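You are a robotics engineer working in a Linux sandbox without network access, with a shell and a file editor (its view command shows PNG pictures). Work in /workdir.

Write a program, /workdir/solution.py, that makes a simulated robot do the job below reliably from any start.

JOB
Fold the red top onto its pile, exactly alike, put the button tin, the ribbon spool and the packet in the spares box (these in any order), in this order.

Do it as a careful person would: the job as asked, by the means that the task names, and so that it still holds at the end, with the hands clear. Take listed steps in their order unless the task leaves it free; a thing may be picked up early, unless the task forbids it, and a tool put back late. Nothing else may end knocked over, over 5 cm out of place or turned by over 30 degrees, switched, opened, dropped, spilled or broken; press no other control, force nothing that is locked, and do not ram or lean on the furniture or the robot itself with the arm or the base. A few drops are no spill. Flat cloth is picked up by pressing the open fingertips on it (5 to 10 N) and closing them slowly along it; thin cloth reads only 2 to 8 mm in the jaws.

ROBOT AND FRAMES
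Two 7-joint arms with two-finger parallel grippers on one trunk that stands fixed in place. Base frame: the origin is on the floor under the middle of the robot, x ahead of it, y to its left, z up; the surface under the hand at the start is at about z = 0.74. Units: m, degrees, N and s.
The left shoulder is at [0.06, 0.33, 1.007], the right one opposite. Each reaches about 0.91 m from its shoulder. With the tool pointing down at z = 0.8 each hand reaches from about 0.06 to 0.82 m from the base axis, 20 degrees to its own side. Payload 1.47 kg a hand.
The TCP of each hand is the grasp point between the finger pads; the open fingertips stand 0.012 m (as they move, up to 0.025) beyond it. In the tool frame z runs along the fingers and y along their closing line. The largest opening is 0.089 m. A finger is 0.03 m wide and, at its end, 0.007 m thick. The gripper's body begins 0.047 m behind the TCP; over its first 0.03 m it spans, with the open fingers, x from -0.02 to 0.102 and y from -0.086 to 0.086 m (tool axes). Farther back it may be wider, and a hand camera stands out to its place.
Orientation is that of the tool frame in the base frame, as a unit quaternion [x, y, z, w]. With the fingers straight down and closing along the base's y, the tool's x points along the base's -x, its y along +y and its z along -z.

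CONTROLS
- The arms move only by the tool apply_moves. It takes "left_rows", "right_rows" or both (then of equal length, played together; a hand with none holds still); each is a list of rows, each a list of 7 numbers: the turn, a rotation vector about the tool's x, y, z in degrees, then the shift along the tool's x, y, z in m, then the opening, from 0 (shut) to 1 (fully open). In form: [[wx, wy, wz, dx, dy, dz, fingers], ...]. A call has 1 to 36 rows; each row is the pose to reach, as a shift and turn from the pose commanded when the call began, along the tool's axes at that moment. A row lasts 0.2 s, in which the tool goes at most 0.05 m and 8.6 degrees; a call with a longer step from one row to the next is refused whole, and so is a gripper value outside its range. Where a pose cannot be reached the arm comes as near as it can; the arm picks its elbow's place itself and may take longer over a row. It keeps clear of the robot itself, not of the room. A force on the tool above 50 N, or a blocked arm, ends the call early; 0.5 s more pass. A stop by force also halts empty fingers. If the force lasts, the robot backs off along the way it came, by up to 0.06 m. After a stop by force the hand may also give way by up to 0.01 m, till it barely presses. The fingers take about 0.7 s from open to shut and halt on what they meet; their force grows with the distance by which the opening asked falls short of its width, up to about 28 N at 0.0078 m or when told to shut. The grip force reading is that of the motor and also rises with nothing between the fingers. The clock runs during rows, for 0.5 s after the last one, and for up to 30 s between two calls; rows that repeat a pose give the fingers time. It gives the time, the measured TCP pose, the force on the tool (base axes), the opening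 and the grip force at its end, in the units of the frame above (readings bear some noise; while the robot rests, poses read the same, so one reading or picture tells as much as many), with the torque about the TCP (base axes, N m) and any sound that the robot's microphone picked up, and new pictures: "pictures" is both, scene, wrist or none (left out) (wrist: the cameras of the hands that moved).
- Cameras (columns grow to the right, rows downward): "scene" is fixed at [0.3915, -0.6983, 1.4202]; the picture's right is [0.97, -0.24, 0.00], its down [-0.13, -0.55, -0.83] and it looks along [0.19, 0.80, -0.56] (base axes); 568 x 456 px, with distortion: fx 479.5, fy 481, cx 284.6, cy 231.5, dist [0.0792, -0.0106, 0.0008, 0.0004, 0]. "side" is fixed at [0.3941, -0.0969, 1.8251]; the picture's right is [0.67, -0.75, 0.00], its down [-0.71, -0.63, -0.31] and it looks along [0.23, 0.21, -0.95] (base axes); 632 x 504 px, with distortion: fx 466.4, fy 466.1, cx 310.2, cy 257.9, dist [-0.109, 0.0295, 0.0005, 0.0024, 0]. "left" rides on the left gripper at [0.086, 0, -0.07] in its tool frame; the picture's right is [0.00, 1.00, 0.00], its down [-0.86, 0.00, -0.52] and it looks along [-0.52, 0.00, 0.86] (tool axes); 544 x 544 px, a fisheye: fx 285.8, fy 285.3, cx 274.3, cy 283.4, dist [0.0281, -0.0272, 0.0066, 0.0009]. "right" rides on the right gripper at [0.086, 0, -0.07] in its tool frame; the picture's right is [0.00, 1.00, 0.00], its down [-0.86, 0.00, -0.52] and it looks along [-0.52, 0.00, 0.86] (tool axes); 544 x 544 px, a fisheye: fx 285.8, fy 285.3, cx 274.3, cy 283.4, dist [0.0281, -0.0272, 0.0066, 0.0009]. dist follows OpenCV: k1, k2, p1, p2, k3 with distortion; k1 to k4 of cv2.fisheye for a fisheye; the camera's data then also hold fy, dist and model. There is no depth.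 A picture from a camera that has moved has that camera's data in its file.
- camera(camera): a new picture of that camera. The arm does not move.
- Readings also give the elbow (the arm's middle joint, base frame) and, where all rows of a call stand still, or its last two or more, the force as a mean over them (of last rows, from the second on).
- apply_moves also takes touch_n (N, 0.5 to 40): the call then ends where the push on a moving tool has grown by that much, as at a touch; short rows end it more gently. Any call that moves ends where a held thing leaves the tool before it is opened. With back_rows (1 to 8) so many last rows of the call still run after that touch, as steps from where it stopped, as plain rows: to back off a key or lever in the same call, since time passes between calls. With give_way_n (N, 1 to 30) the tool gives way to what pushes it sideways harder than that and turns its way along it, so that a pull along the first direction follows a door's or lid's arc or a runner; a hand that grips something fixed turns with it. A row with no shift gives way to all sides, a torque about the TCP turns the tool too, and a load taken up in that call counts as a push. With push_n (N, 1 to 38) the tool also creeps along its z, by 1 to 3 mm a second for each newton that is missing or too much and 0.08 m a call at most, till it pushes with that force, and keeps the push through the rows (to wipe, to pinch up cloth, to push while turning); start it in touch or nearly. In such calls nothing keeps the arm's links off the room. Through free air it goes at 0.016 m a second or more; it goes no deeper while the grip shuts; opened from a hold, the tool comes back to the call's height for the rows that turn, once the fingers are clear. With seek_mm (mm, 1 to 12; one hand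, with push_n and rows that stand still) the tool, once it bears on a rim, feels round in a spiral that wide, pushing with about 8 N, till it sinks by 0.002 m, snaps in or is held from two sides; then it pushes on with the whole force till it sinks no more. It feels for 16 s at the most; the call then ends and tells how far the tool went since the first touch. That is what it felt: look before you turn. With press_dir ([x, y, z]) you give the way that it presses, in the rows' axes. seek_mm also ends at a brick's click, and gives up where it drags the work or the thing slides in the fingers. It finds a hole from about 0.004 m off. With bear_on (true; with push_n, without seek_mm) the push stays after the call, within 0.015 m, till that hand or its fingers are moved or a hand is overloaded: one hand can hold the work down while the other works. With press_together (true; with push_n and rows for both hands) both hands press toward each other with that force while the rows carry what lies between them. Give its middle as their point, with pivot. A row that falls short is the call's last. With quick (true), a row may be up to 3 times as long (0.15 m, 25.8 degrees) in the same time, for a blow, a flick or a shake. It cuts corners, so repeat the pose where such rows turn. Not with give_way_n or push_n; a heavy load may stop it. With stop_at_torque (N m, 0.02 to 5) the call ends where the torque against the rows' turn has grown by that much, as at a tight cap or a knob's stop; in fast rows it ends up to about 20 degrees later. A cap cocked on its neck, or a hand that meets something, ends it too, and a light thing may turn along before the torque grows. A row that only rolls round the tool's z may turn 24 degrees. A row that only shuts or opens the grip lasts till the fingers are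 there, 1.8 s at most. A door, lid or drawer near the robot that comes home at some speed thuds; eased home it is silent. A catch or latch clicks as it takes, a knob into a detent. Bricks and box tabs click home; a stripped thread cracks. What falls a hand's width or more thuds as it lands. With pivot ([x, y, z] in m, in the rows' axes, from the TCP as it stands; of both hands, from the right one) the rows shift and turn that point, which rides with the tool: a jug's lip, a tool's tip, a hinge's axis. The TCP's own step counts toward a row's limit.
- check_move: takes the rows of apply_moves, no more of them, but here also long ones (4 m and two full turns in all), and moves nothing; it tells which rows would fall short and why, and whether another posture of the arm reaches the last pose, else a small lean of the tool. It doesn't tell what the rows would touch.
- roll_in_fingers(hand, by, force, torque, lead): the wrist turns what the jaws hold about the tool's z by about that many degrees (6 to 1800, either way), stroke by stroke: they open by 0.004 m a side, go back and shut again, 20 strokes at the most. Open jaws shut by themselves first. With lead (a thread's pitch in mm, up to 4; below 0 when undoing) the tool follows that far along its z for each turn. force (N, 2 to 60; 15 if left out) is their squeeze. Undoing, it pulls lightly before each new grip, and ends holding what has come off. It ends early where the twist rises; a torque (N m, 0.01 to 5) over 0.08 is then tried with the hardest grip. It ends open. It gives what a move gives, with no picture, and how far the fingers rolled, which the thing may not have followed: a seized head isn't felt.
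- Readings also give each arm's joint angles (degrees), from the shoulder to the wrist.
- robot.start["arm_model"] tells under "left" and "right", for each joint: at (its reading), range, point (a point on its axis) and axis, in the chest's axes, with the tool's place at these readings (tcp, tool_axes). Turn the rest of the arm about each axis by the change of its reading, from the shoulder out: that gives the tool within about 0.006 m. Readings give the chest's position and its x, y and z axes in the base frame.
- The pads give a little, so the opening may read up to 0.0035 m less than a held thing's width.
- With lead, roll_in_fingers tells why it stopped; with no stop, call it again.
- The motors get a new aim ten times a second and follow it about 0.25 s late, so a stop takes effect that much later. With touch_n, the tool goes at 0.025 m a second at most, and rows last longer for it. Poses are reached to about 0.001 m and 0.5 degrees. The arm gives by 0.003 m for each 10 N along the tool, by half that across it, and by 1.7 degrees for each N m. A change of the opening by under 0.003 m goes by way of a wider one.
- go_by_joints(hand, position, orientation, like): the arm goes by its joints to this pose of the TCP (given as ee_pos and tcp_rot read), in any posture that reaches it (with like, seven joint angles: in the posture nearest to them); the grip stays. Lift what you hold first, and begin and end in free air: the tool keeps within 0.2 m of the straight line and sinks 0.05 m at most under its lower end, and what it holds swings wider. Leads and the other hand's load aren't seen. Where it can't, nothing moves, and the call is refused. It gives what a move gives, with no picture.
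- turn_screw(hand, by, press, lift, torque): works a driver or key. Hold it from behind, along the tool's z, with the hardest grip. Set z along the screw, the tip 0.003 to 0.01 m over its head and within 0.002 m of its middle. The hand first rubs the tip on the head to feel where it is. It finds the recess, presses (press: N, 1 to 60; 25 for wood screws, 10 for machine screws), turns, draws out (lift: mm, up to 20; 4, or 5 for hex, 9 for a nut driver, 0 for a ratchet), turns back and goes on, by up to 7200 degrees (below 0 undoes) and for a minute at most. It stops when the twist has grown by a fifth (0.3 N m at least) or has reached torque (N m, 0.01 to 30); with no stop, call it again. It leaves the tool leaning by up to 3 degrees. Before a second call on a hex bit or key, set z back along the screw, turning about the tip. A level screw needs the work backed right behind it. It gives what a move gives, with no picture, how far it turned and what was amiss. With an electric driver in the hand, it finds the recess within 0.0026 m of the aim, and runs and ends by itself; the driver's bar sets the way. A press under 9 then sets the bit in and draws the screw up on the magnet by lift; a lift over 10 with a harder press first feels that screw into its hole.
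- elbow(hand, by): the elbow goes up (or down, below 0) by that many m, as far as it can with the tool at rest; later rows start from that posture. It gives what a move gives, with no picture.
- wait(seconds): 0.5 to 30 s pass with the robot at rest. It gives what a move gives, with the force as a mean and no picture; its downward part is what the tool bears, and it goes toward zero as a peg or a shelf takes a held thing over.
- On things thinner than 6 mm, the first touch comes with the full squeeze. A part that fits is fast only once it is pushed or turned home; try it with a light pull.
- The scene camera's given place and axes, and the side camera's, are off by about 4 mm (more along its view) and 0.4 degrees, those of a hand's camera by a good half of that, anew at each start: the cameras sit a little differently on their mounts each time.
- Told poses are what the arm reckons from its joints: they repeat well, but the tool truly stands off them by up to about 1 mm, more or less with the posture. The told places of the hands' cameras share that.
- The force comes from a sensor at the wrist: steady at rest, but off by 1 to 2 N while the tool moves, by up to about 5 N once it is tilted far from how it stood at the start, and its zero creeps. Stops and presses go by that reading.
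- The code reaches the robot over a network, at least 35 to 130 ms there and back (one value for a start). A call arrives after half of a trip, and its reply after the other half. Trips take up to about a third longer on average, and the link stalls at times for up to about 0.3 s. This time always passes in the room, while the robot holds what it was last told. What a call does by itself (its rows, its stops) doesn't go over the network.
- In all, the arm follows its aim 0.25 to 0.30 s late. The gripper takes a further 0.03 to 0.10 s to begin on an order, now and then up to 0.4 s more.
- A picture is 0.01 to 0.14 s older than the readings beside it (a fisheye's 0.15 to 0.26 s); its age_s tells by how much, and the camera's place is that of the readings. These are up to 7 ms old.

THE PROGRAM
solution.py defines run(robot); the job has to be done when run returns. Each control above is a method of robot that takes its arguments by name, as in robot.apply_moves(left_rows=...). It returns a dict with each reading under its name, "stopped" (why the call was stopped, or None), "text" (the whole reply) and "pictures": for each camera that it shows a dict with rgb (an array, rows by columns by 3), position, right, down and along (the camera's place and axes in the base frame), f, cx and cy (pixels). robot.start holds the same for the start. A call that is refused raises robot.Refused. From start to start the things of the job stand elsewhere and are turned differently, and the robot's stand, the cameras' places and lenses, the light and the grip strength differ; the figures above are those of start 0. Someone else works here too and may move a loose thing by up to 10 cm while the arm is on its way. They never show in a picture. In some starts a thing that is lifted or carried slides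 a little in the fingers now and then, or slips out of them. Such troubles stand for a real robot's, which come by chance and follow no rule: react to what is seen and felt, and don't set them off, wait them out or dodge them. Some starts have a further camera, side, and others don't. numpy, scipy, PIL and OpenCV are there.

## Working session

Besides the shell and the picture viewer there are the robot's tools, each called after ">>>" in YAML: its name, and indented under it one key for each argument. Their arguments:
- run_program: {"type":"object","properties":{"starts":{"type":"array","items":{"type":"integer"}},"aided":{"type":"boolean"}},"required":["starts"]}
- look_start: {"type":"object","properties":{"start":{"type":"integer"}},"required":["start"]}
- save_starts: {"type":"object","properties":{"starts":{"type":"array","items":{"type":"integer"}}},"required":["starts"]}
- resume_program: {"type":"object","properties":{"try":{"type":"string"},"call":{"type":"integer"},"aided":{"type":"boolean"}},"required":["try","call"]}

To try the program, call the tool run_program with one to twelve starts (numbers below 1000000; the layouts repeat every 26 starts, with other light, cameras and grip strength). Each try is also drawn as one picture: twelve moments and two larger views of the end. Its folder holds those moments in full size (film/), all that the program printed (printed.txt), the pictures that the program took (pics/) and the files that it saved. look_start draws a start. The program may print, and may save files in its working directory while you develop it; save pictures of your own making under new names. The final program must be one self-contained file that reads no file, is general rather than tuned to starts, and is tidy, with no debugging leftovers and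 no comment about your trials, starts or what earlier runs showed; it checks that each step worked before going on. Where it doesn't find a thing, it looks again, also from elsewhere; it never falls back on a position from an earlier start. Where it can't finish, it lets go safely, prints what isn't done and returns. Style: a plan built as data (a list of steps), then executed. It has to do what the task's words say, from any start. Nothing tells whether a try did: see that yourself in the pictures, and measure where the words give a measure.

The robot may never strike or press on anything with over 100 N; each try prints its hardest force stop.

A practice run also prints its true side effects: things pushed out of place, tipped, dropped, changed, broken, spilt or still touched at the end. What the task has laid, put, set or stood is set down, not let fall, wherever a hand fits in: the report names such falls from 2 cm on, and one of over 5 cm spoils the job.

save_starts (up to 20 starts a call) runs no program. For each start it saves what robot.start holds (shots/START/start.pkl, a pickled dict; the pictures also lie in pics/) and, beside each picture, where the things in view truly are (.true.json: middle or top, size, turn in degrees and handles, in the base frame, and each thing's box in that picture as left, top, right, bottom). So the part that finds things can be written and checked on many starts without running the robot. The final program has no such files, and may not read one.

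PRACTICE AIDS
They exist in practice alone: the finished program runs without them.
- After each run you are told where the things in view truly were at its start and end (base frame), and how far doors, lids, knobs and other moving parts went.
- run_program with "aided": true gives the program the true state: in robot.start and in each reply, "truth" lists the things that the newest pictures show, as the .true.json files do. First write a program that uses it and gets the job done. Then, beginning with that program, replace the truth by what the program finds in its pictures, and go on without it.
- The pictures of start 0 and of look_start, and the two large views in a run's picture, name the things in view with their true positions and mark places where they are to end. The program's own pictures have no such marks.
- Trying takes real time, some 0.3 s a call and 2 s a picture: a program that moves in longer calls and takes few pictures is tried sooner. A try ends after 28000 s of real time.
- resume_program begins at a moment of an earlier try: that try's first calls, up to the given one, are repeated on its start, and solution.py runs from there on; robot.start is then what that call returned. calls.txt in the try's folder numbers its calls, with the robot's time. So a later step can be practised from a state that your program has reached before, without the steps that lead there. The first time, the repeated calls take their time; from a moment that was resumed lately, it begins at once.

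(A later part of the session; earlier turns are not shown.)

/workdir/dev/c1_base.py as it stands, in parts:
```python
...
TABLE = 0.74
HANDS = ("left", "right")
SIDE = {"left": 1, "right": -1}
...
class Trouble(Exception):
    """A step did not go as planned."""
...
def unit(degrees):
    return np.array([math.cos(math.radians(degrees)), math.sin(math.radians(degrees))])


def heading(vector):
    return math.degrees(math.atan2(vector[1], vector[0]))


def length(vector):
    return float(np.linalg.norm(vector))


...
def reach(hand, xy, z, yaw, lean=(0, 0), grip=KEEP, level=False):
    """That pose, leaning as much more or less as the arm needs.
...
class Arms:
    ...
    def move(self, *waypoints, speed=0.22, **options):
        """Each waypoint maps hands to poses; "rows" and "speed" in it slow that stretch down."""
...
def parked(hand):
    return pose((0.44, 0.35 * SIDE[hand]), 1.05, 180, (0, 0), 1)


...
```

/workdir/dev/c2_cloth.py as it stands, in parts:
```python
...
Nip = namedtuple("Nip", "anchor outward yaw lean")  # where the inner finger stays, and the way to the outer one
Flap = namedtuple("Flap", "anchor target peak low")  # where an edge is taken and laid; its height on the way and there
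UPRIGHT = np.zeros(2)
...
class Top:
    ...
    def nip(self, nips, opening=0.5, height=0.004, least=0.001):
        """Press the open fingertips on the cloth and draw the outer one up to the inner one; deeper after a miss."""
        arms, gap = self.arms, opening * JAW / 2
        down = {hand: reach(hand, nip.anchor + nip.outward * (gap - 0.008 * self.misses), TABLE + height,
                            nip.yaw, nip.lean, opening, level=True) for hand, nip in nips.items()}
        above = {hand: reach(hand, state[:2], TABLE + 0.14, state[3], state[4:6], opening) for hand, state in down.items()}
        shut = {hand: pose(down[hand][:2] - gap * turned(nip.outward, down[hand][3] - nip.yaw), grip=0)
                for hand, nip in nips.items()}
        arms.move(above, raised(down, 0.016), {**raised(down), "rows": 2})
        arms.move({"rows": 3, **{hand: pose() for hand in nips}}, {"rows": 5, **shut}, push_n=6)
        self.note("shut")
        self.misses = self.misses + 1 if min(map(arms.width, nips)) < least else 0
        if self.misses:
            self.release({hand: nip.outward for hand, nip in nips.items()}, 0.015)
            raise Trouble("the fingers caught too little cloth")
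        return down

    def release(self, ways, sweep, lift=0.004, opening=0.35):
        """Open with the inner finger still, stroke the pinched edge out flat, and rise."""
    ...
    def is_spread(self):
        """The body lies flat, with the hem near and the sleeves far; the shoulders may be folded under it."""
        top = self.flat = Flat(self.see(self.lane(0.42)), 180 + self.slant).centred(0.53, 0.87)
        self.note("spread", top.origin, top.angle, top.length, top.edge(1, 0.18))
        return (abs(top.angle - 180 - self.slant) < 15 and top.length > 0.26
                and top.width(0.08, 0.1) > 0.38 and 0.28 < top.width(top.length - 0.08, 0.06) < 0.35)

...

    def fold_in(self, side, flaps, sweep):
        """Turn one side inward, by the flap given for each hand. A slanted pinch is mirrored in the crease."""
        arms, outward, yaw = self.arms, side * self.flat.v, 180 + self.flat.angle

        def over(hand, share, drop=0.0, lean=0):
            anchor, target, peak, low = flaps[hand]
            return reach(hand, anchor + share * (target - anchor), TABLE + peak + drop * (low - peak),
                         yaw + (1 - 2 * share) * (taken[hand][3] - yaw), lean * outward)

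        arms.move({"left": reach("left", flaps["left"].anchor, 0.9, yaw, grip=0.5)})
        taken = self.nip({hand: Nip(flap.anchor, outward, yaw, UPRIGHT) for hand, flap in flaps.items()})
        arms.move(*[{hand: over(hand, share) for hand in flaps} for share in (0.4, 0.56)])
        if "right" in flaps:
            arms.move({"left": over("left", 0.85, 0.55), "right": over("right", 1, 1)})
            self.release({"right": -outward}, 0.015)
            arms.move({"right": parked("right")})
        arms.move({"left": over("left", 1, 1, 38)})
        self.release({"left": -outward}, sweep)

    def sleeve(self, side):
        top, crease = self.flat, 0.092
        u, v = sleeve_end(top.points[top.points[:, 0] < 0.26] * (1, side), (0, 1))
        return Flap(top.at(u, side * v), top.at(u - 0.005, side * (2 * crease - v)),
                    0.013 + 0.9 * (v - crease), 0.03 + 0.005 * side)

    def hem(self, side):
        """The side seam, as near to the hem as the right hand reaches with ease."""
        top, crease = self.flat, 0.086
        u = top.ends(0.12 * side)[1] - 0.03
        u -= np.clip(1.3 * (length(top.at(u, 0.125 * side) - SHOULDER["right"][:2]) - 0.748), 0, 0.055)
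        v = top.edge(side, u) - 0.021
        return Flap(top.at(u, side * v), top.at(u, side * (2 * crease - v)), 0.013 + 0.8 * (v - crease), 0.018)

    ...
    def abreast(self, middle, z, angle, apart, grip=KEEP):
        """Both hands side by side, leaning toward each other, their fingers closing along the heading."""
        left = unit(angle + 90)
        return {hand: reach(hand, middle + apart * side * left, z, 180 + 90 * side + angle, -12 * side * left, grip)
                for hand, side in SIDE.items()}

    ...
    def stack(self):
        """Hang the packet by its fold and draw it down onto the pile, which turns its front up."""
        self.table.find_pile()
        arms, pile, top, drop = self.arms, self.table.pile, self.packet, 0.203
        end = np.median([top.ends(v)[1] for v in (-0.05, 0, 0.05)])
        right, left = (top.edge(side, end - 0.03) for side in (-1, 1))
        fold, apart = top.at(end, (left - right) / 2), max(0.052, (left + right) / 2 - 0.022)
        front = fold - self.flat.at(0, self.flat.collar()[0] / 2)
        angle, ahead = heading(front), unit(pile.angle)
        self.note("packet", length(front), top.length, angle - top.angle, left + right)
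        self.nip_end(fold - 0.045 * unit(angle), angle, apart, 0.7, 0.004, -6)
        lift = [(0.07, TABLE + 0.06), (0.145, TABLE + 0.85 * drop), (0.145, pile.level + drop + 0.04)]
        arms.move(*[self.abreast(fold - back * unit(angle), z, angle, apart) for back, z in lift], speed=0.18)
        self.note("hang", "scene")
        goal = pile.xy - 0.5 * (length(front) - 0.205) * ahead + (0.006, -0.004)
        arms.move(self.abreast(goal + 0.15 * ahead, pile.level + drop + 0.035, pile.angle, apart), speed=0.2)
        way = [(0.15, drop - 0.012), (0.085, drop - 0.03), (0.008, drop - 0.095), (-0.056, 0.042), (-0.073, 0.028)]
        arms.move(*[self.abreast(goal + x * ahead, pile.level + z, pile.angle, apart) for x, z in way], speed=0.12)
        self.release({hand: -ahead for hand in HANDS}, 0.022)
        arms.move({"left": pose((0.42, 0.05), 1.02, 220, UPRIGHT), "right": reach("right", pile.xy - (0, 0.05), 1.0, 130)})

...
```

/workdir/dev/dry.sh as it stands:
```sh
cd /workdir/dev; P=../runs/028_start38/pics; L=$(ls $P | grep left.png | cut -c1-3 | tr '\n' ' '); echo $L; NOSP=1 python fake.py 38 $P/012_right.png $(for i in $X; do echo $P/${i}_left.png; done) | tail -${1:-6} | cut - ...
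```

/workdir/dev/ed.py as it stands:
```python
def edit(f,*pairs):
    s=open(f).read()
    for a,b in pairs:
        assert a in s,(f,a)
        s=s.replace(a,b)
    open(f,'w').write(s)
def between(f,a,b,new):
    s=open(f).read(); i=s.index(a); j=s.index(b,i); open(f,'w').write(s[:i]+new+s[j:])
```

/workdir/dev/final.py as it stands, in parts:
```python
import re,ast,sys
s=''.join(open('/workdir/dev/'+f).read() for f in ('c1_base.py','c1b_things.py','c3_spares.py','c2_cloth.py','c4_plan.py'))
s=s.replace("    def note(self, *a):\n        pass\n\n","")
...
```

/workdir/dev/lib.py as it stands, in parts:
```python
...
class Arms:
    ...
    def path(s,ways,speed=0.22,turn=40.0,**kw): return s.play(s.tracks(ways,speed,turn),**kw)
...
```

```bash
cd /workdir/dev; cat > /tmp/e.py <<'EOF'
import sys; sys.path.insert(0,'/workdir/dev')
from ed import *
edit('c2_cloth.py',
 ("""            raise Trouble("the fingers caught too little cloth")
        return down
""","""            raise Trouble("the fingers caught too little cloth")
"""))
between('c2_cloth.py',"    def fold_in(","    def sleeve(",'''    def fold_in(self, side, flaps, sweep):
        """Turn one side inward, by the flap given for each hand; the right hand finishes first."""
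        arms, outward, yaw = self.arms, side * self.flat.v, 180 + self.flat.angle
        arms.move({"left": reach("left", flaps["left"].anchor, 0.9, yaw, grip=0.5)})
        self.nip({hand: Nip(flap.anchor, outward, yaw, UPRIGHT) for hand, flap in flaps.items()})
        taken = dict(arms.state)

        def over(hand, share, drop=0.0, lean=0):
            flap = flaps[hand]
            return reach(hand, taken[hand][:2] + share * (flap.target - flap.anchor),
                         TABLE + flap.peak + drop * (flap.low - flap.peak),
                         yaw + (1 - share) * (taken[hand][3] - yaw), (flap.lean + lean) * outward)

        arms.move(*[{hand: over(hand, share) for hand in flaps} for share in (0.4, 0.56)])
        if "right" in flaps:
            arms.move({"left": over("left", 0.85, 0.55), "right": over("right", 1, 1)})
            self.release({"right": -outward}, 0.015)
            arms.move({"right": parked("right")})
        arms.move({"left": over("left", 1, 1, 38)})
        self.release({"left": -outward}, sweep)

''')
edit('c2_cloth.py',
 ('''Flap = namedtuple("Flap", "anchor target peak low")  # where an edge is taken and laid; its height on the way and there''',
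  '''Flap = namedtuple("Flap", "anchor target peak low lean", defaults=[0])  # the way of an edge that is folded over'''),
 ("top, crease = self.flat, 0.086\n","top, crease = self.flat, 0.087 + 0.001 * side\n"),
 ("0.013 + 0.8 * (v - crease), 0.018)","0.013 + 0.8 * (v - crease), 0.018,\n                    lean=24 if side == SIDE[\"left\"] else 0)"),
 ("angle, ahead = heading(front), unit(pile.angle)","angle, aim, ahead = heading(front), pile.angle - 1.5, unit(pile.angle)"),
 ("pile.level + drop + 0.035, pile.angle, apart)","pile.level + drop + 0.035, aim, apart)"),
 ("goal + 0.15 * ahead,","goal + 0.15 * unit(aim),"),
 ("self.abreast(goal + x * ahead, pile.level + z, pile.angle, apart)","self.abreast(goal + x * unit(aim), pile.level + z, aim, apart)"),
)
edit('c2_cloth.py',("top, crease = self.flat, 0.087 + 0.001 * side\n","top, (crease, lean) = self.flat, (0.088, 24) if side == SIDE[\"left\"] else (0.086, 0)\n"),
 ("0.018,\n                    lean=24 if side == SIDE[\"left\"] else 0)","0.018, lean)"),
 ("top, (crease, lean) = self.flat, (0.088, 24) if side == SIDE[\"left\"] else (0.086, 0)\n","top = self.flat\n        crease, lean = (0.088, 24) if side == SIDE[\"left\"] else (0.086, 0)\n"),
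 ("angle, aim, ahead = heading(front), pile.angle - 1.5, unit(pile.angle)","angle, aim = heading(front), pile.angle - 1.5"),
 ("(length(front) - 0.205) * ahead","(length(front) - 0.205) * unit(aim)"),
 ("self.release({hand: -ahead for hand in HANDS}, 0.022)","self.release({hand: -unit(aim) for hand in HANDS}, 0.022)"))
EOF
python /tmp/e.py; python final.py; python -m pyflakes ../solution.py 2>/dev/null; X="014 037 057 069 078 081 091 091 091 100 111 112 124" sh dry.sh 3; cp ../solution.py old/solution_039.py; mkdir -p old/v39; cp c1_base.py c1b_things.py c3_spares.py c2_cloth.py c4_plan.py old/v39/; diff old/solution_035.py old/solution_039.py | grep '^>'
```

```text
1051 lines; longest 130
000 007 014 037 057 069 078 081 091 100 111 112 113 124
All done.
> Flap = namedtuple("Flap", "anchor target peak low lean", defaults=[0])  # the way of an edge that is folded over
>         """Turn one side inward, by the flap given for each hand; the right hand finishes first."""
>         arms.move({"left": reach("left", flaps["left"].anchor, 0.9, yaw, grip=0.5)})
>         self.nip({hand: Nip(flap.anchor, outward, yaw, UPRIGHT) for hand, flap in flaps.items()})
>         taken = dict(arms.state)
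>             flap = flaps[hand]
>             return reach(hand, taken[hand][:2] + share * (flap.target - flap.anchor),
>                          TABLE + flap.peak + drop * (flap.low - flap.peak),
>                          yaw + (1 - share) * (taken[hand][3] - yaw), (flap.lean + lean) * outward)
>         top = self.flat
>         crease, lean = (0.088, 24) if side == SIDE["left"] else (0.086, 0)
>         return Flap(top.at(u, side * v), top.at(u, side * (2 * crease - v)), 0.013 + 0.8 * (v - crease), 0.018, lean)
>         angle, aim = heading(front), pile.angle - 1.5
>         goal = pile.xy - 0.5 * (length(front) - 0.205) * unit(aim) + (0.006, -0.004)
>         arms.move(self.abreast(goal + 0.15 * unit(aim), pile.level + drop + 0.035, aim, apart), speed=0.2)
>         arms.move(*[self.abreast(goal + x * unit(aim), pile.level + z, aim, apart) for x, z in way], speed=0.12)
>         self.release({hand: -unit(aim) for hand in HANDS}, 0.022)
```

>>> run_program:
  starts: [151,153,155,190,178,180,167,169,172,176,159,171]

```text
start 151: the program ran to its end; ended at 466 s after 226 calls; force stops 0; side effects: none; picture: runs/039_start151/film.png
truly, at the start (base frame, m): red top middle [0.418, 0.149, 0.772], its own corners (two of the hem, then the upper outer ends) [[0.389, 0.075, 0.741], [0.412, 0.144, 0.741], [0.528, 0.152, 0.741], [0.325, 0.131, 0.741]], the middle of its top edge [0.473, 0.215, 0.745], 20% lying open; button tin middle [0.629, -0.068, 0.75], turned -17.0 degrees; spares box top [0.693, -0.363, 0.753], turned -93.0 degrees; ribbon spool middle [0.494, -0.044, 0.752], turned 89.0 degrees; packet middle [0.691, 0.025, 0.75], turned -2.0 degrees; folded red top middle [0.347, -0.366, 0.801], turned -89.0 degrees; folded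 red top middle [0.355, -0.36, 0.78], turned -88.0 degrees; folded red top middle [0.347, -0.368, 0.759], turned -91.0 degrees; order board middle [0.347, -0.365, 0.744], turned -89.0 degrees
truly, at the end (base frame, m): red top middle [0.339, -0.365, 0.824], its own corners (two of the hem, then the upper outer ends) [[0.436, -0.35, 0.815], [0.444, -0.424, 0.82], [0.344, -0.346, 0.825], [0.379, -0.388, 0.821]], the middle of its top edge [0.45, -0.365, 0.813], 27% lying open; button tin middle [0.667, -0.337, 0.763], turned -34.0 degrees; spares box top [0.693, -0.363, 0.753], turned -93.0 degrees; ribbon spool middle [0.73, -0.341, 0.765], turned 82.0 degrees; packet middle [0.69, -0.39, 0.763], turned -3.0 degrees; folded red top middle [0.347, -0.366, 0.801], turned -89.0 degrees; folded red top middle [0.355, -0.36, 0.78], turned -88.0 degrees; folded red top middle [0.347, -0.368, 0.759], turned -91.0 degrees; order board middle [0.347, -0.365, 0.744], turned -89.0 degrees; spares box middle [0.693, -0.363, 0.766], turned -93.0 degrees; spares board middle [0.698, -0.283, 0.744], turned -93.0 degrees
put the packet in the spares box: the fingers didn't get the packet
All done.

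start 153: the program ran to its end; ended at 395 s after 184 calls; force stops 0; side effects: none; picture: runs/039_start153/film.png
truly, at the start (base frame, m): red top middle [0.422, 0.071, 0.772], its own corners (two of the hem, then the upper outer ends) [[0.411, -0.008, 0.741], [0.417, 0.065, 0.741], [0.529, 0.099, 0.741], [0.336, 0.033, 0.741]], the middle of its top edge [0.462, 0.148, 0.745], 20% lying open; button tin middle [0.754, -0.09, 0.75], turned -62.0 degrees; spares box top [0.61, -0.34, 0.753], turned -90.0 degrees; ribbon spool middle [0.699, 0.053, 0.752], turned 87.0 degrees; packet middle [0.605, -0.213, 0.759], turned -9.0 degrees; folded red top middle [0.347, -0.351, 0.801], turned -90.0 degrees; folded red top middle [0.355, -0.345, 0.78], turned -89.0 degrees; folded red top middle [0.347, -0.354, 0.759], turned -92.0 degrees; order board middle [0.347, -0.35, 0.744], turned -91.0 degrees; spares board middle [0.61, -0.26, 0.744], turned -90.0 degrees; spares box middle [0.61, -0.34, 0.766], turned -90.0 degrees
truly, at the end (base frame, m): red top middle [0.339, -0.352, 0.822], its own corners (two of the hem, then the upper outer ends) [[0.444, -0.322, 0.824], [0.458, -0.388, 0.82], [0.334, -0.322, 0.831], [0.369, -0.376, 0.825]], the middle of its top edge [0.448, -0.354, 0.82], 27% lying open; button tin middle [0.576, -0.318, 0.763], turned -81.0 degrees; spares box top [0.61, -0.34, 0.753], turned -90.0 degrees; ribbon spool middle [0.642, -0.319, 0.765], turned 81.0 degrees; packet middle [0.61, -0.369, 0.763], turned -1.0 degrees; folded red top middle [0.347, -0.351, 0.801], turned -90.0 degrees; folded red top middle [0.355, -0.345, 0.78], turned -89.0 degrees; folded red top middle [0.347, -0.354, 0.759], turned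 -92.0 degrees; order board middle [0.347, -0.35, 0.744], turned -91.0 degrees; spares box middle [0.61, -0.34, 0.766], turned -90.0 degrees; spares board middle [0.61, -0.26, 0.744], turned -90.0 degrees
All done.

start 155: the program ran to its end; ended at 403 s after 199 calls; force stops 0; side effects: none; picture: runs/039_start155/film.png
truly, at the start (base frame, m): red top middle [0.402, 0.092, 0.772], its own corners (two of the hem, then the upper outer ends) [[0.391, 0.013, 0.741], [0.397, 0.086, 0.741], [0.509, 0.12, 0.741], [0.316, 0.053, 0.741]], the middle of its top edge [0.441, 0.169, 0.745], 21% lying open; button tin middle [0.685, 0.059, 0.75], turned -93.0 degrees; spares box top [0.609, -0.332, 0.753], turned -90.0 degrees; ribbon spool middle [0.751, -0.153, 0.752], turned -166.0 degrees; packet middle [0.557, -0.079, 0.756], turned 29.0 degrees; folded red top middle [0.35, -0.323, 0.801], turned -86.0 degrees; folded red top middle [0.358, -0.314, 0.78], turned -85.0 degrees; folded red top middle [0.353, -0.322, 0.759], turned -88.0 degrees; order board middle [0.35, -0.322, 0.744], turned -87.0 degrees; spares board middle [0.608, -0.252, 0.744], turned -90.0 degrees; spares box middle [0.609, -0.332, 0.766], turned -90.0 degrees
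truly, at the end (base frame, m): red top middle [0.339, -0.322, 0.823], its own corners (two of the hem, then the upper outer ends) [[0.414, -0.295, 0.835], [0.457, -0.362, 0.816], [0.334, -0.294, 0.83], [0.36, -0.352, 0.821]], the middle of its top edge [0.446, -0.327, 0.816], 27% lying open; button tin middle [0.575, -0.304, 0.763], turned -99.0 degrees; spares box top [0.609, -0.33, 0.753], turned -89.0 degrees; ribbon spool middle [0.642, -0.303, 0.765], turned -180.0 degrees; packet middle [0.607, -0.354, 0.763], turned 0.0 degrees; folded red top middle [0.35, -0.323, 0.801], turned -86.0 degrees; folded red top middle [0.358, -0.314, 0.78], turned -85.0 degrees; folded red top middle [0.353, -0.322, 0.759], turned -88.0 degrees; order board middle [0.35, -0.322, 0.744], turned -87.0 degrees; spares box middle [0.609, -0.33, 0.766], turned -89.0 degrees; spares board middle [0.608, -0.252, 0.744], turned -90.0 degrees
All done.

start 190: the program ran to its end; ended at 428 s after 205 calls; force stops 0; side effects: none; picture: runs/039_start190/film.png
truly, at the start (base frame, m): red top middle [0.408, 0.176, 0.772], its own corners (two of the hem, then the upper outer ends) [[0.421, 0.098, 0.741], [0.405, 0.169, 0.741], [0.501, 0.235, 0.741], [0.338, 0.113, 0.741]], the middle of its top edge [0.422, 0.262, 0.745], 20% lying open; button tin middle [0.746, -0.072, 0.75], turned 136.0 degrees; spares box top [0.61, -0.24, 0.753], turned -90.0 degrees; ribbon spool middle [0.602, 0.017, 0.757], turned -97.0 degrees; packet middle [0.739, 0.139, 0.75], turned -41.0 degrees
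truly, at the end (base frame, m): red top middle [0.351, -0.207, 0.823], its own corners (two of the hem, then the upper outer ends) [[0.454, -0.193, 0.817], [0.473, -0.242, 0.822], [0.343, -0.171, 0.832], [0.387, -0.256, 0.821]], the middle of its top edge [0.458, -0.224, 0.821], 27% lying open; button tin middle [0.575, -0.218, 0.763], turned 117.0 degrees; spares box top [0.61, -0.24, 0.753], turned -90.0 degrees; ribbon spool middle [0.645, -0.219, 0.765], turned -129.0 degrees; packet middle [0.609, -0.269, 0.763], turned 0.0 degrees; folded red top middle [0.36, -0.203, 0.801], turned -89.0 degrees; folded red top middle [0.368, -0.197, 0.78], turned -88.0 degrees; folded red top middle [0.36, -0.205, 0.759], turned -91.0 degrees; order board middle [0.36, -0.202, 0.744], turned -89.0 degrees; spares box middle [0.61, -0.24, 0.766], turned -90.0 degrees; spares board middle [0.61, -0.16, 0.744], turned -90.0 degrees
All done.

start 178: the program ran to its end; ended at 476 s after 225 calls; force stops 0; side effects: none; picture: runs/039_start178/film.png
truly, at the start (base frame, m): red top middle [0.387, 0.24, 0.772], its own corners (two of the hem, then the upper outer ends) [[0.373, 0.162, 0.741], [0.381, 0.234, 0.741], [0.494, 0.265, 0.741], [0.299, 0.204, 0.741]], the middle of its top edge [0.428, 0.316, 0.745], 20% lying open; button tin middle [0.592, 0.121, 0.75], turned 98.0 degrees; spares box top [0.609, -0.255, 0.753], turned -90.0 degrees; ribbon spool middle [0.739, -0.068, 0.752], turned 170.0 degrees; packet middle [0.5, -0.038, 0.755], turned -174.0 degrees; folded red top middle [0.353, -0.245, 0.801], turned -92.0 degrees; folded red top middle [0.359, -0.241, 0.78], turned -91.0 degrees; folded red top middle [0.353, -0.249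, 0.759], turned -93.0 degrees
truly, at the end (base frame, m): red top middle [0.343, -0.246, 0.824], its own corners (two of the hem, then the upper outer ends) [[0.438, -0.201, 0.83], [0.442, -0.28, 0.817], [0.327, -0.235, 0.826], [0.381, -0.265, 0.824]], the middle of its top edge [0.453, -0.229, 0.819], 27% lying open; button tin middle [0.576, -0.23, 0.763], turned 85.0 degrees; spares box top [0.609, -0.255, 0.753], turned -90.0 degrees; ribbon spool middle [0.644, -0.232, 0.765], turned 150.0 degrees; packet middle [0.609, -0.281, 0.763], turned 180.0 degrees; folded red top middle [0.353, -0.245, 0.801], turned -92.0 degrees; folded red top middle [0.359, -0.241, 0.78], turned -91.0 degrees; folded red top middle [0.353, -0.249, 0.759], turned -93.0 degrees; order board middle [0.353, -0.244, 0.744], turned -92.0 degrees; spares box middle [0.609, -0.255, 0.766], turned -90.0 degrees; spares board middle [0.61, -0.175, 0.744], turned -90.0 degrees
make room for folding: stopped in row 7 (right hand): the held thing left the tool; the commanded pose is now the measured one
make room for folding: the fingers didn't get the button tin
All done.

start 180: the program ran to its end; ended at 397 s after 195 calls; force stops 0; side effects: none; picture: runs/039_start180/film.png
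truly, at the start (base frame, m): red top middle [0.377, 0.241, 0.772], its own corners (two of the hem, then the upper outer ends) [[0.348, 0.167, 0.741], [0.371, 0.236, 0.741], [0.487, 0.244, 0.741], [0.284, 0.223, 0.741]], the middle of its top edge [0.432, 0.307, 0.745], 20% lying open; button tin middle [0.742, -0.161, 0.75], turned 94.0 degrees; spares box top [0.61, -0.24, 0.753], turned -90.0 degrees; ribbon spool middle [0.632, -0.018, 0.761], turned 4.0 degrees; packet middle [0.526, -0.009, 0.759], turned 35.0 degrees
truly, at the end (base frame, m): red top middle [0.351, -0.233, 0.824], its own corners (two of the hem, then the upper outer ends) [[0.449, -0.232, 0.813], [0.454, -0.269, 0.817], [0.328, -0.241, 0.824], [0.385, -0.298, 0.82]], the middle of its top edge [0.463, -0.235, 0.813], 25% lying open; button tin middle [0.575, -0.214, 0.763], turned 81.0 degrees; spares box top [0.61, -0.24, 0.753], turned -90.0 degrees; ribbon spool middle [0.642, -0.216, 0.765], turned -3.0 degrees; packet middle [0.611, -0.265, 0.763], turned 0.0 degrees; folded red top middle [0.357, -0.23, 0.801], turned -93.0 degrees; folded red top middle [0.363, -0.226, 0.78], turned -92.0 degrees; folded red top middle [0.357, -0.234, 0.759], turned -94.0 degrees; order board middle [0.357, -0.229, 0.744], turned -93.0 degrees; spares box middle [0.61, -0.24, 0.766], turned -90.0 degrees; spares board middle [0.61, -0.16, 0.744], turned -90.0 degrees
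All done.

start 167: the program ran to its end; ended at 397 s after 188 calls; force stops 0; side effects: none; picture: runs/039_start167/film.png
truly, at the start (base frame, m): red top middle [0.49, 0.163, 0.772], its own corners (two of the hem, then the upper outer ends) [[0.486, 0.084, 0.741], [0.486, 0.157, 0.741], [0.594, 0.201, 0.741], [0.407, 0.117, 0.741]], the middle of its top edge [0.522, 0.244, 0.745], 20% lying open; button tin middle [0.698, -0.075, 0.757], turned -163.0 degrees; spares box top [0.74, -0.319, 0.753], turned -85.0 degrees; ribbon spool middle [0.752, -0.17, 0.761], turned 153.0 degrees; packet middle [0.625, -0.097, 0.757], turned 168.0 degrees
truly, at the end (base frame, m): red top middle [0.467, -0.316, 0.824], its own corners (two of the hem, then the upper outer ends) [[0.534, -0.236, 0.821], [0.535, -0.367, 0.814], [0.489, -0.287, 0.821], [0.512, -0.318, 0.828]], the middle of its top edge [0.586, -0.336, 0.802], 29% lying open; button tin middle [0.706, -0.298, 0.763], turned -177.0 degrees; spares box top [0.741, -0.318, 0.753], turned -85.0 degrees; ribbon spool middle [0.775, -0.29, 0.765], turned 145.0 degrees; packet middle [0.739, -0.345, 0.763], turned -174.0 degrees; folded red top middle [0.469, -0.311, 0.801], turned -99.0 degrees; folded red top middle [0.476, -0.299, 0.78], turned -89.0 degrees; folded red top middle [0.468, -0.306, 0.759], turned -90.0 degrees; order board middle [0.467, -0.304, 0.744], turned -89.0 degrees; spares box middle [0.741, -0.318, 0.766], turned -85.0 degrees
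All done.

start 169: the program ran to its end; ended at 398 s after 186 calls; force stops 0; side effects: none; picture: runs/039_start169/film.png
truly, at the start (base frame, m): red top middle [0.489, 0.168, 0.772], its own corners (two of the hem, then the upper outer ends) [[0.481, 0.089, 0.741], [0.485, 0.161, 0.741], [0.595, 0.199, 0.741], [0.404, 0.126, 0.741]], the middle of its top edge [0.526, 0.246, 0.745], 20% lying open; button tin middle [0.629, -0.088, 0.759], turned -74.0 degrees; spares box top [0.611, -0.303, 0.753], turned -90.0 degrees; ribbon spool middle [0.756, -0.143, 0.752], turned -111.0 degrees; packet middle [0.698, 0.013, 0.75], turned -134.0 degrees; folded red top middle [0.349, -0.29, 0.801], turned -87.0 degrees; folded red top middle [0.357, -0.282, 0.78], turned -85.0 degrees; spares box middle [0.611, -0.303, 0.766], turned -90.0 degrees; folded red top middle [0.352, -0.29, 0.759], turned -88.0 degrees
truly, at the end (base frame, m): red top middle [0.344, -0.288, 0.824], its own corners (two of the hem, then the upper outer ends) [[0.439, -0.271, 0.823], [0.453, -0.311, 0.821], [0.332, -0.266, 0.832], [0.38, -0.321, 0.826]], the middle of its top edge [0.457, -0.279, 0.814], 27% lying open; button tin middle [0.578, -0.269, 0.763], turned -128.0 degrees; spares box top [0.611, -0.298, 0.753], turned -90.0 degrees; ribbon spool middle [0.645, -0.27, 0.765], turned -126.0 degrees; packet middle [0.611, -0.321, 0.763], turned -180.0 degrees; folded red top middle [0.349, -0.29, 0.801], turned -87.0 degrees; folded red top middle [0.357, -0.282, 0.78], turned -85.0 degrees; folded red top middle [0.352, -0.29, 0.759], turned -88.0 degrees; order board middle [0.349, -0.289, 0.744], turned -87.0 degrees; spares box middle [0.611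, -0.298, 0.766], turned -90.0 degrees; spares board middle [0.612, -0.223, 0.744], turned -90.0 degrees
All done.

start 172: the program ran to its end; ended at 396 s after 191 calls; force stops 0; side effects: none; picture: runs/039_start172/film.png
truly, at the start (base frame, m): red top middle [0.378, 0.105, 0.772], its own corners (two of the hem, then the upper outer ends) [[0.37, 0.027, 0.741], [0.374, 0.099, 0.741], [0.483, 0.138, 0.741], [0.294, 0.064, 0.741]], the middle of its top edge [0.414, 0.184, 0.745], 20% lying open; button tin middle [0.753, -0.137, 0.75], turned -1.0 degrees; spares box top [0.662, -0.321, 0.753], turned -96.0 degrees; ribbon spool middle [0.662, -0.126, 0.761], turned 105.0 degrees; packet middle [0.659, 0.021, 0.75], turned -104.0 degrees; folded red top middle [0.357, -0.248, 0.801], turned -94.0 degrees; folded red top middle [0.362, -0.246, 0.78], turned -93.0 degrees; folded red top middle [0.356, -0.254, 0.759], turned -96.0 degrees; order board middle [0.356, -0.247, 0.744], turned -94.0 degrees; spares board middle [0.607, -0.271, 0.744], turned -89.0 degrees; spares box middle [0.662, -0.321, 0.766], turned -96.0 degrees
truly, at the end (base frame, m): red top middle [0.347, -0.245, 0.826], its own corners (two of the hem, then the upper outer ends) [[0.444, -0.229, 0.821], [0.432, -0.29, 0.813], [0.348, -0.221, 0.829], [0.387, -0.272, 0.829]], the middle of its top edge [0.454, -0.238, 0.813], 26% lying open; button tin middle [0.633, -0.294, 0.763], turned -22.0 degrees; spares box top [0.662, -0.321, 0.753], turned -96.0 degrees; ribbon spool middle [0.705, -0.301, 0.765], turned 80.0 degrees; packet middle [0.662, -0.348, 0.763], turned 174.0 degrees; folded red top middle [0.356, -0.248, 0.801], turned -94.0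 degrees; folded red top middle [0.362, -0.246, 0.78], turned -93.0 degrees; folded red top middle [0.356, -0.254, 0.759], turned -96.0 degrees; order board middle [0.356, -0.247, 0.744], turned -94.0 degrees; spares board middle [0.607, -0.271, 0.744], turned -89.0 degrees; spares box middle [0.662, -0.321, 0.766], turned -96.0 degrees
All done.

start 176: the program ran to its end; ended at 422 s after 200 calls; force stops 0; side effects: none; picture: runs/039_start176/film.png
truly, at the start (base frame, m): red top middle [0.452, 0.167, 0.772], its own corners (two of the hem, then the upper outer ends) [[0.452, 0.087, 0.741], [0.448, 0.16, 0.741], [0.553, 0.21, 0.741], [0.372, 0.116, 0.741]], the middle of its top edge [0.479, 0.249, 0.745], 20% lying open; button tin middle [0.702, -0.037, 0.758], turned -130.0 degrees; spares box top [0.632, -0.281, 0.753], turned -93.0 degrees; ribbon spool middle [0.649, -0.165, 0.761], turned -120.0 degrees; packet middle [0.576, -0.018, 0.756], turned 119.0 degrees; folded red top middle [0.361, -0.304, 0.801], turned -90.0 degrees; folded red top middle [0.369, -0.298, 0.78], turned -89.0 degrees; folded red top middle [0.361, -0.307, 0.759], turned -92.0 degrees; order board middle [0.361, -0.303, 0.744], turned -90.0 degrees; spares board middle [0.636, -0.201, 0.744], turned -93.0 degrees; spares box middle [0.632, -0.281, 0.766], turned -93.0 degrees
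truly, at the end (base frame, m): red top middle [0.35, -0.309, 0.825], its own corners (two of the hem, then the upper outer ends) [[0.434, -0.239, 0.813], [0.44, -0.34, 0.813], [0.351, -0.293, 0.829], [0.373, -0.333, 0.831]], the middle of its top edge [0.468, -0.319, 0.813], 28% lying open; button tin middle [0.605, -0.256, 0.763], turned -138.0 degrees; spares box top [0.635, -0.28, 0.753], turned -94.0 degrees; ribbon spool middle [0.674, -0.26, 0.765], turned 141.0 degrees; packet middle [0.637, -0.308, 0.763], turned 176.0 degrees; folded red top middle [0.361, -0.304, 0.801], turned -90.0 degrees; folded red top middle [0.369, -0.298, 0.78], turned -89.0 degrees; folded red top middle [0.361, -0.307, 0.759], turned -92.0 degrees; order board middle [0.361, -0.303, 0.744], turned -90.0 degrees; spares box middle [0.635, -0.28, 0.766], turned -94.0 degrees; spares board middle [0.64, -0.2, 0.744], turned -94.0 degrees
All done.

start 159: the program ran to its end; ended at 364 s after 190 calls; force stops 0; side effects: none; picture: runs/039_start159/film.png
truly, at the start (base frame, m): red top middle [0.403, 0.052, 0.772], its own corners (two of the hem, then the upper outer ends) [[0.409, -0.027, 0.741], [0.399, 0.045, 0.741], [0.5, 0.103, 0.741], [0.327, -0.005, 0.741]], the middle of its top edge [0.423, 0.136, 0.745], 21% lying open; button tin middle [0.667, -0.219, 0.759], turned -37.0 degrees; spares box top [0.61, -0.34, 0.753], turned -90.0 degrees; ribbon spool middle [0.515, -0.117, 0.758], turned 86.0 degrees; packet middle [0.58, -0.212, 0.759], turned -164.0 degrees; folded red top middle [0.368, -0.356, 0.801], turned -90.0 degrees; folded red top middle [0.375, -0.351, 0.78], turned -89.0 degrees; folded red top middle [0.368, -0.359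, 0.759], turned -92.0 degrees; order board middle [0.368, -0.356, 0.744], turned -90.0 degrees
truly, at the end (base frame, m): red top middle [0.348, -0.355, 0.824], its own corners (two of the hem, then the upper outer ends) [[0.462, -0.318, 0.813], [0.463, -0.392, 0.823], [0.338, -0.327, 0.829], [0.359, -0.402, 0.826]], the middle of its top edge [0.452, -0.359, 0.822], 26% lying open; button tin middle [0.58, -0.314, 0.763], turned -87.0 degrees; spares box top [0.61, -0.34, 0.753], turned -90.0 degrees; ribbon spool middle [0.645, -0.315, 0.765], turned 46.0 degrees; packet middle [0.611, -0.365, 0.763], turned 180.0 degrees; folded red top middle [0.368, -0.356, 0.801], turned -90.0 degrees; folded red top middle [0.375, -0.351, 0.78], turned -89.0 degrees; folded red top middle [0.368, -0.359, 0.759], turned -92.0 degrees; order board middle [0.368, -0.356, 0.744], turned -90.0 degrees; spares box middle [0.61, -0.34, 0.766], turned -90.0 degrees; spares board middle [0.61, -0.26, 0.744], turned -90.0 degrees
All done.

start 171: the program ran to its end; ended at 386 s after 186 calls; force stops 0; side effects: none; picture: runs/039_start171/film.png
truly, at the start (base frame, m): red top middle [0.424, -0.046, 0.772], its own corners (two of the hem, then the upper outer ends) [[0.436, -0.124, 0.741], [0.421, -0.053, 0.741], [0.518, 0.012, 0.741], [0.353, -0.107, 0.741]], the middle of its top edge [0.439, 0.039, 0.745], 21% lying open; button tin middle [0.762, -0.271, 0.755], turned 85.0 degrees; spares box top [0.66, -0.44, 0.753], turned -90.0 degrees; ribbon spool middle [0.731, -0.153, 0.752], turned 163.0 degrees; packet middle [0.612, -0.211, 0.759], turned 99.0 degrees; folded red top middle [0.407, -0.38, 0.801], turned -96.0 degrees;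 folded red top middle [0.413, -0.379, 0.78], turned -95.0 degrees; folded red top middle [0.407, -0.387, 0.759], turned -97.0 degrees; order board middle [0.407, -0.379, 0.744], turned -96.0 degrees
truly, at the end (base frame, m): red top middle [0.401, -0.382, 0.823], its own corners (two of the hem, then the upper outer ends) [[0.491, -0.382, 0.82], [0.492, -0.423, 0.818], [0.407, -0.357, 0.83], [0.447, -0.417, 0.822]], the middle of its top edge [0.515, -0.4, 0.813], 28% lying open; button tin middle [0.627, -0.41, 0.763], turned 81.0 degrees; spares box top [0.66, -0.437, 0.753], turned -90.0 degrees; ribbon spool middle [0.694, -0.41, 0.765], turned 150.0 degrees; packet middle [0.66, -0.461, 0.763], turned 0.0 degrees; folded red top middle [0.407, -0.38, 0.801], turned -96.0 degrees; folded red top middle [0.413, -0.379, 0.78], turned -95.0 degrees; folded red top middle [0.407, -0.386, 0.759], turned -97.0 degrees; order board middle [0.407, -0.379, 0.744], turned -96.0 degrees; spares box middle [0.66, -0.437, 0.766], turned -90.0 degrees; spares board middle [0.66, -0.36, 0.744], turned -90.0 degrees
All done.
```

```bash
cd /workdir/dev; W=450 python show.py 039 E; O=b W=300 python show.py 039 -4,-2,-1; python t_on.py 039 | sed 's/first.*| sq\(.*\)| sq/| sq/'
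```

```text
151 | sq0.92 ext [-110  116  -89   98] sl-0.6 print [14 12] -4.6 626
153 | sq0.94 ext [-105  115  -97   93] sl2.2 print [11  1] -2.9 590
155 | sq0.92 ext [-107  110  -93  100] sl-1.1 print [12  6] -7.0 543
159 | sq0.94 ext [-118  104  -90   96] sl-1.4 print [-2  9] -1.3 613
167 | sq0.90 ext [-104  123 -100  104] sl3.4 print [34  1] 8.7 596
169 | sq0.91 ext [-104  121  -84  103] sl1.8 print [16 19] -2.2 579
171 | sq0.94 ext [-110  113  -94   97] sl1.1 print [18  0] -0.8 593
172 | sq0.91 ext [-109  118  -98  105] sl6.4 print [15 20] 1.6 616
176 | sq0.94 ext [-109  119 -100   90] sl-0.1 print [23 -8] -4.3 622
178 | sq0.89 ext [-107  116  -98  101] sl5.4 print [ 8 16] 6.5 612
180 | sq0.94 ext [-110  116  -85   89] sl2.3 print [16  9] -5.4 587
190 | sq0.92 ext [-107  109 -102   87] sl-3.0 print [  5 -10] -6.7 628
```

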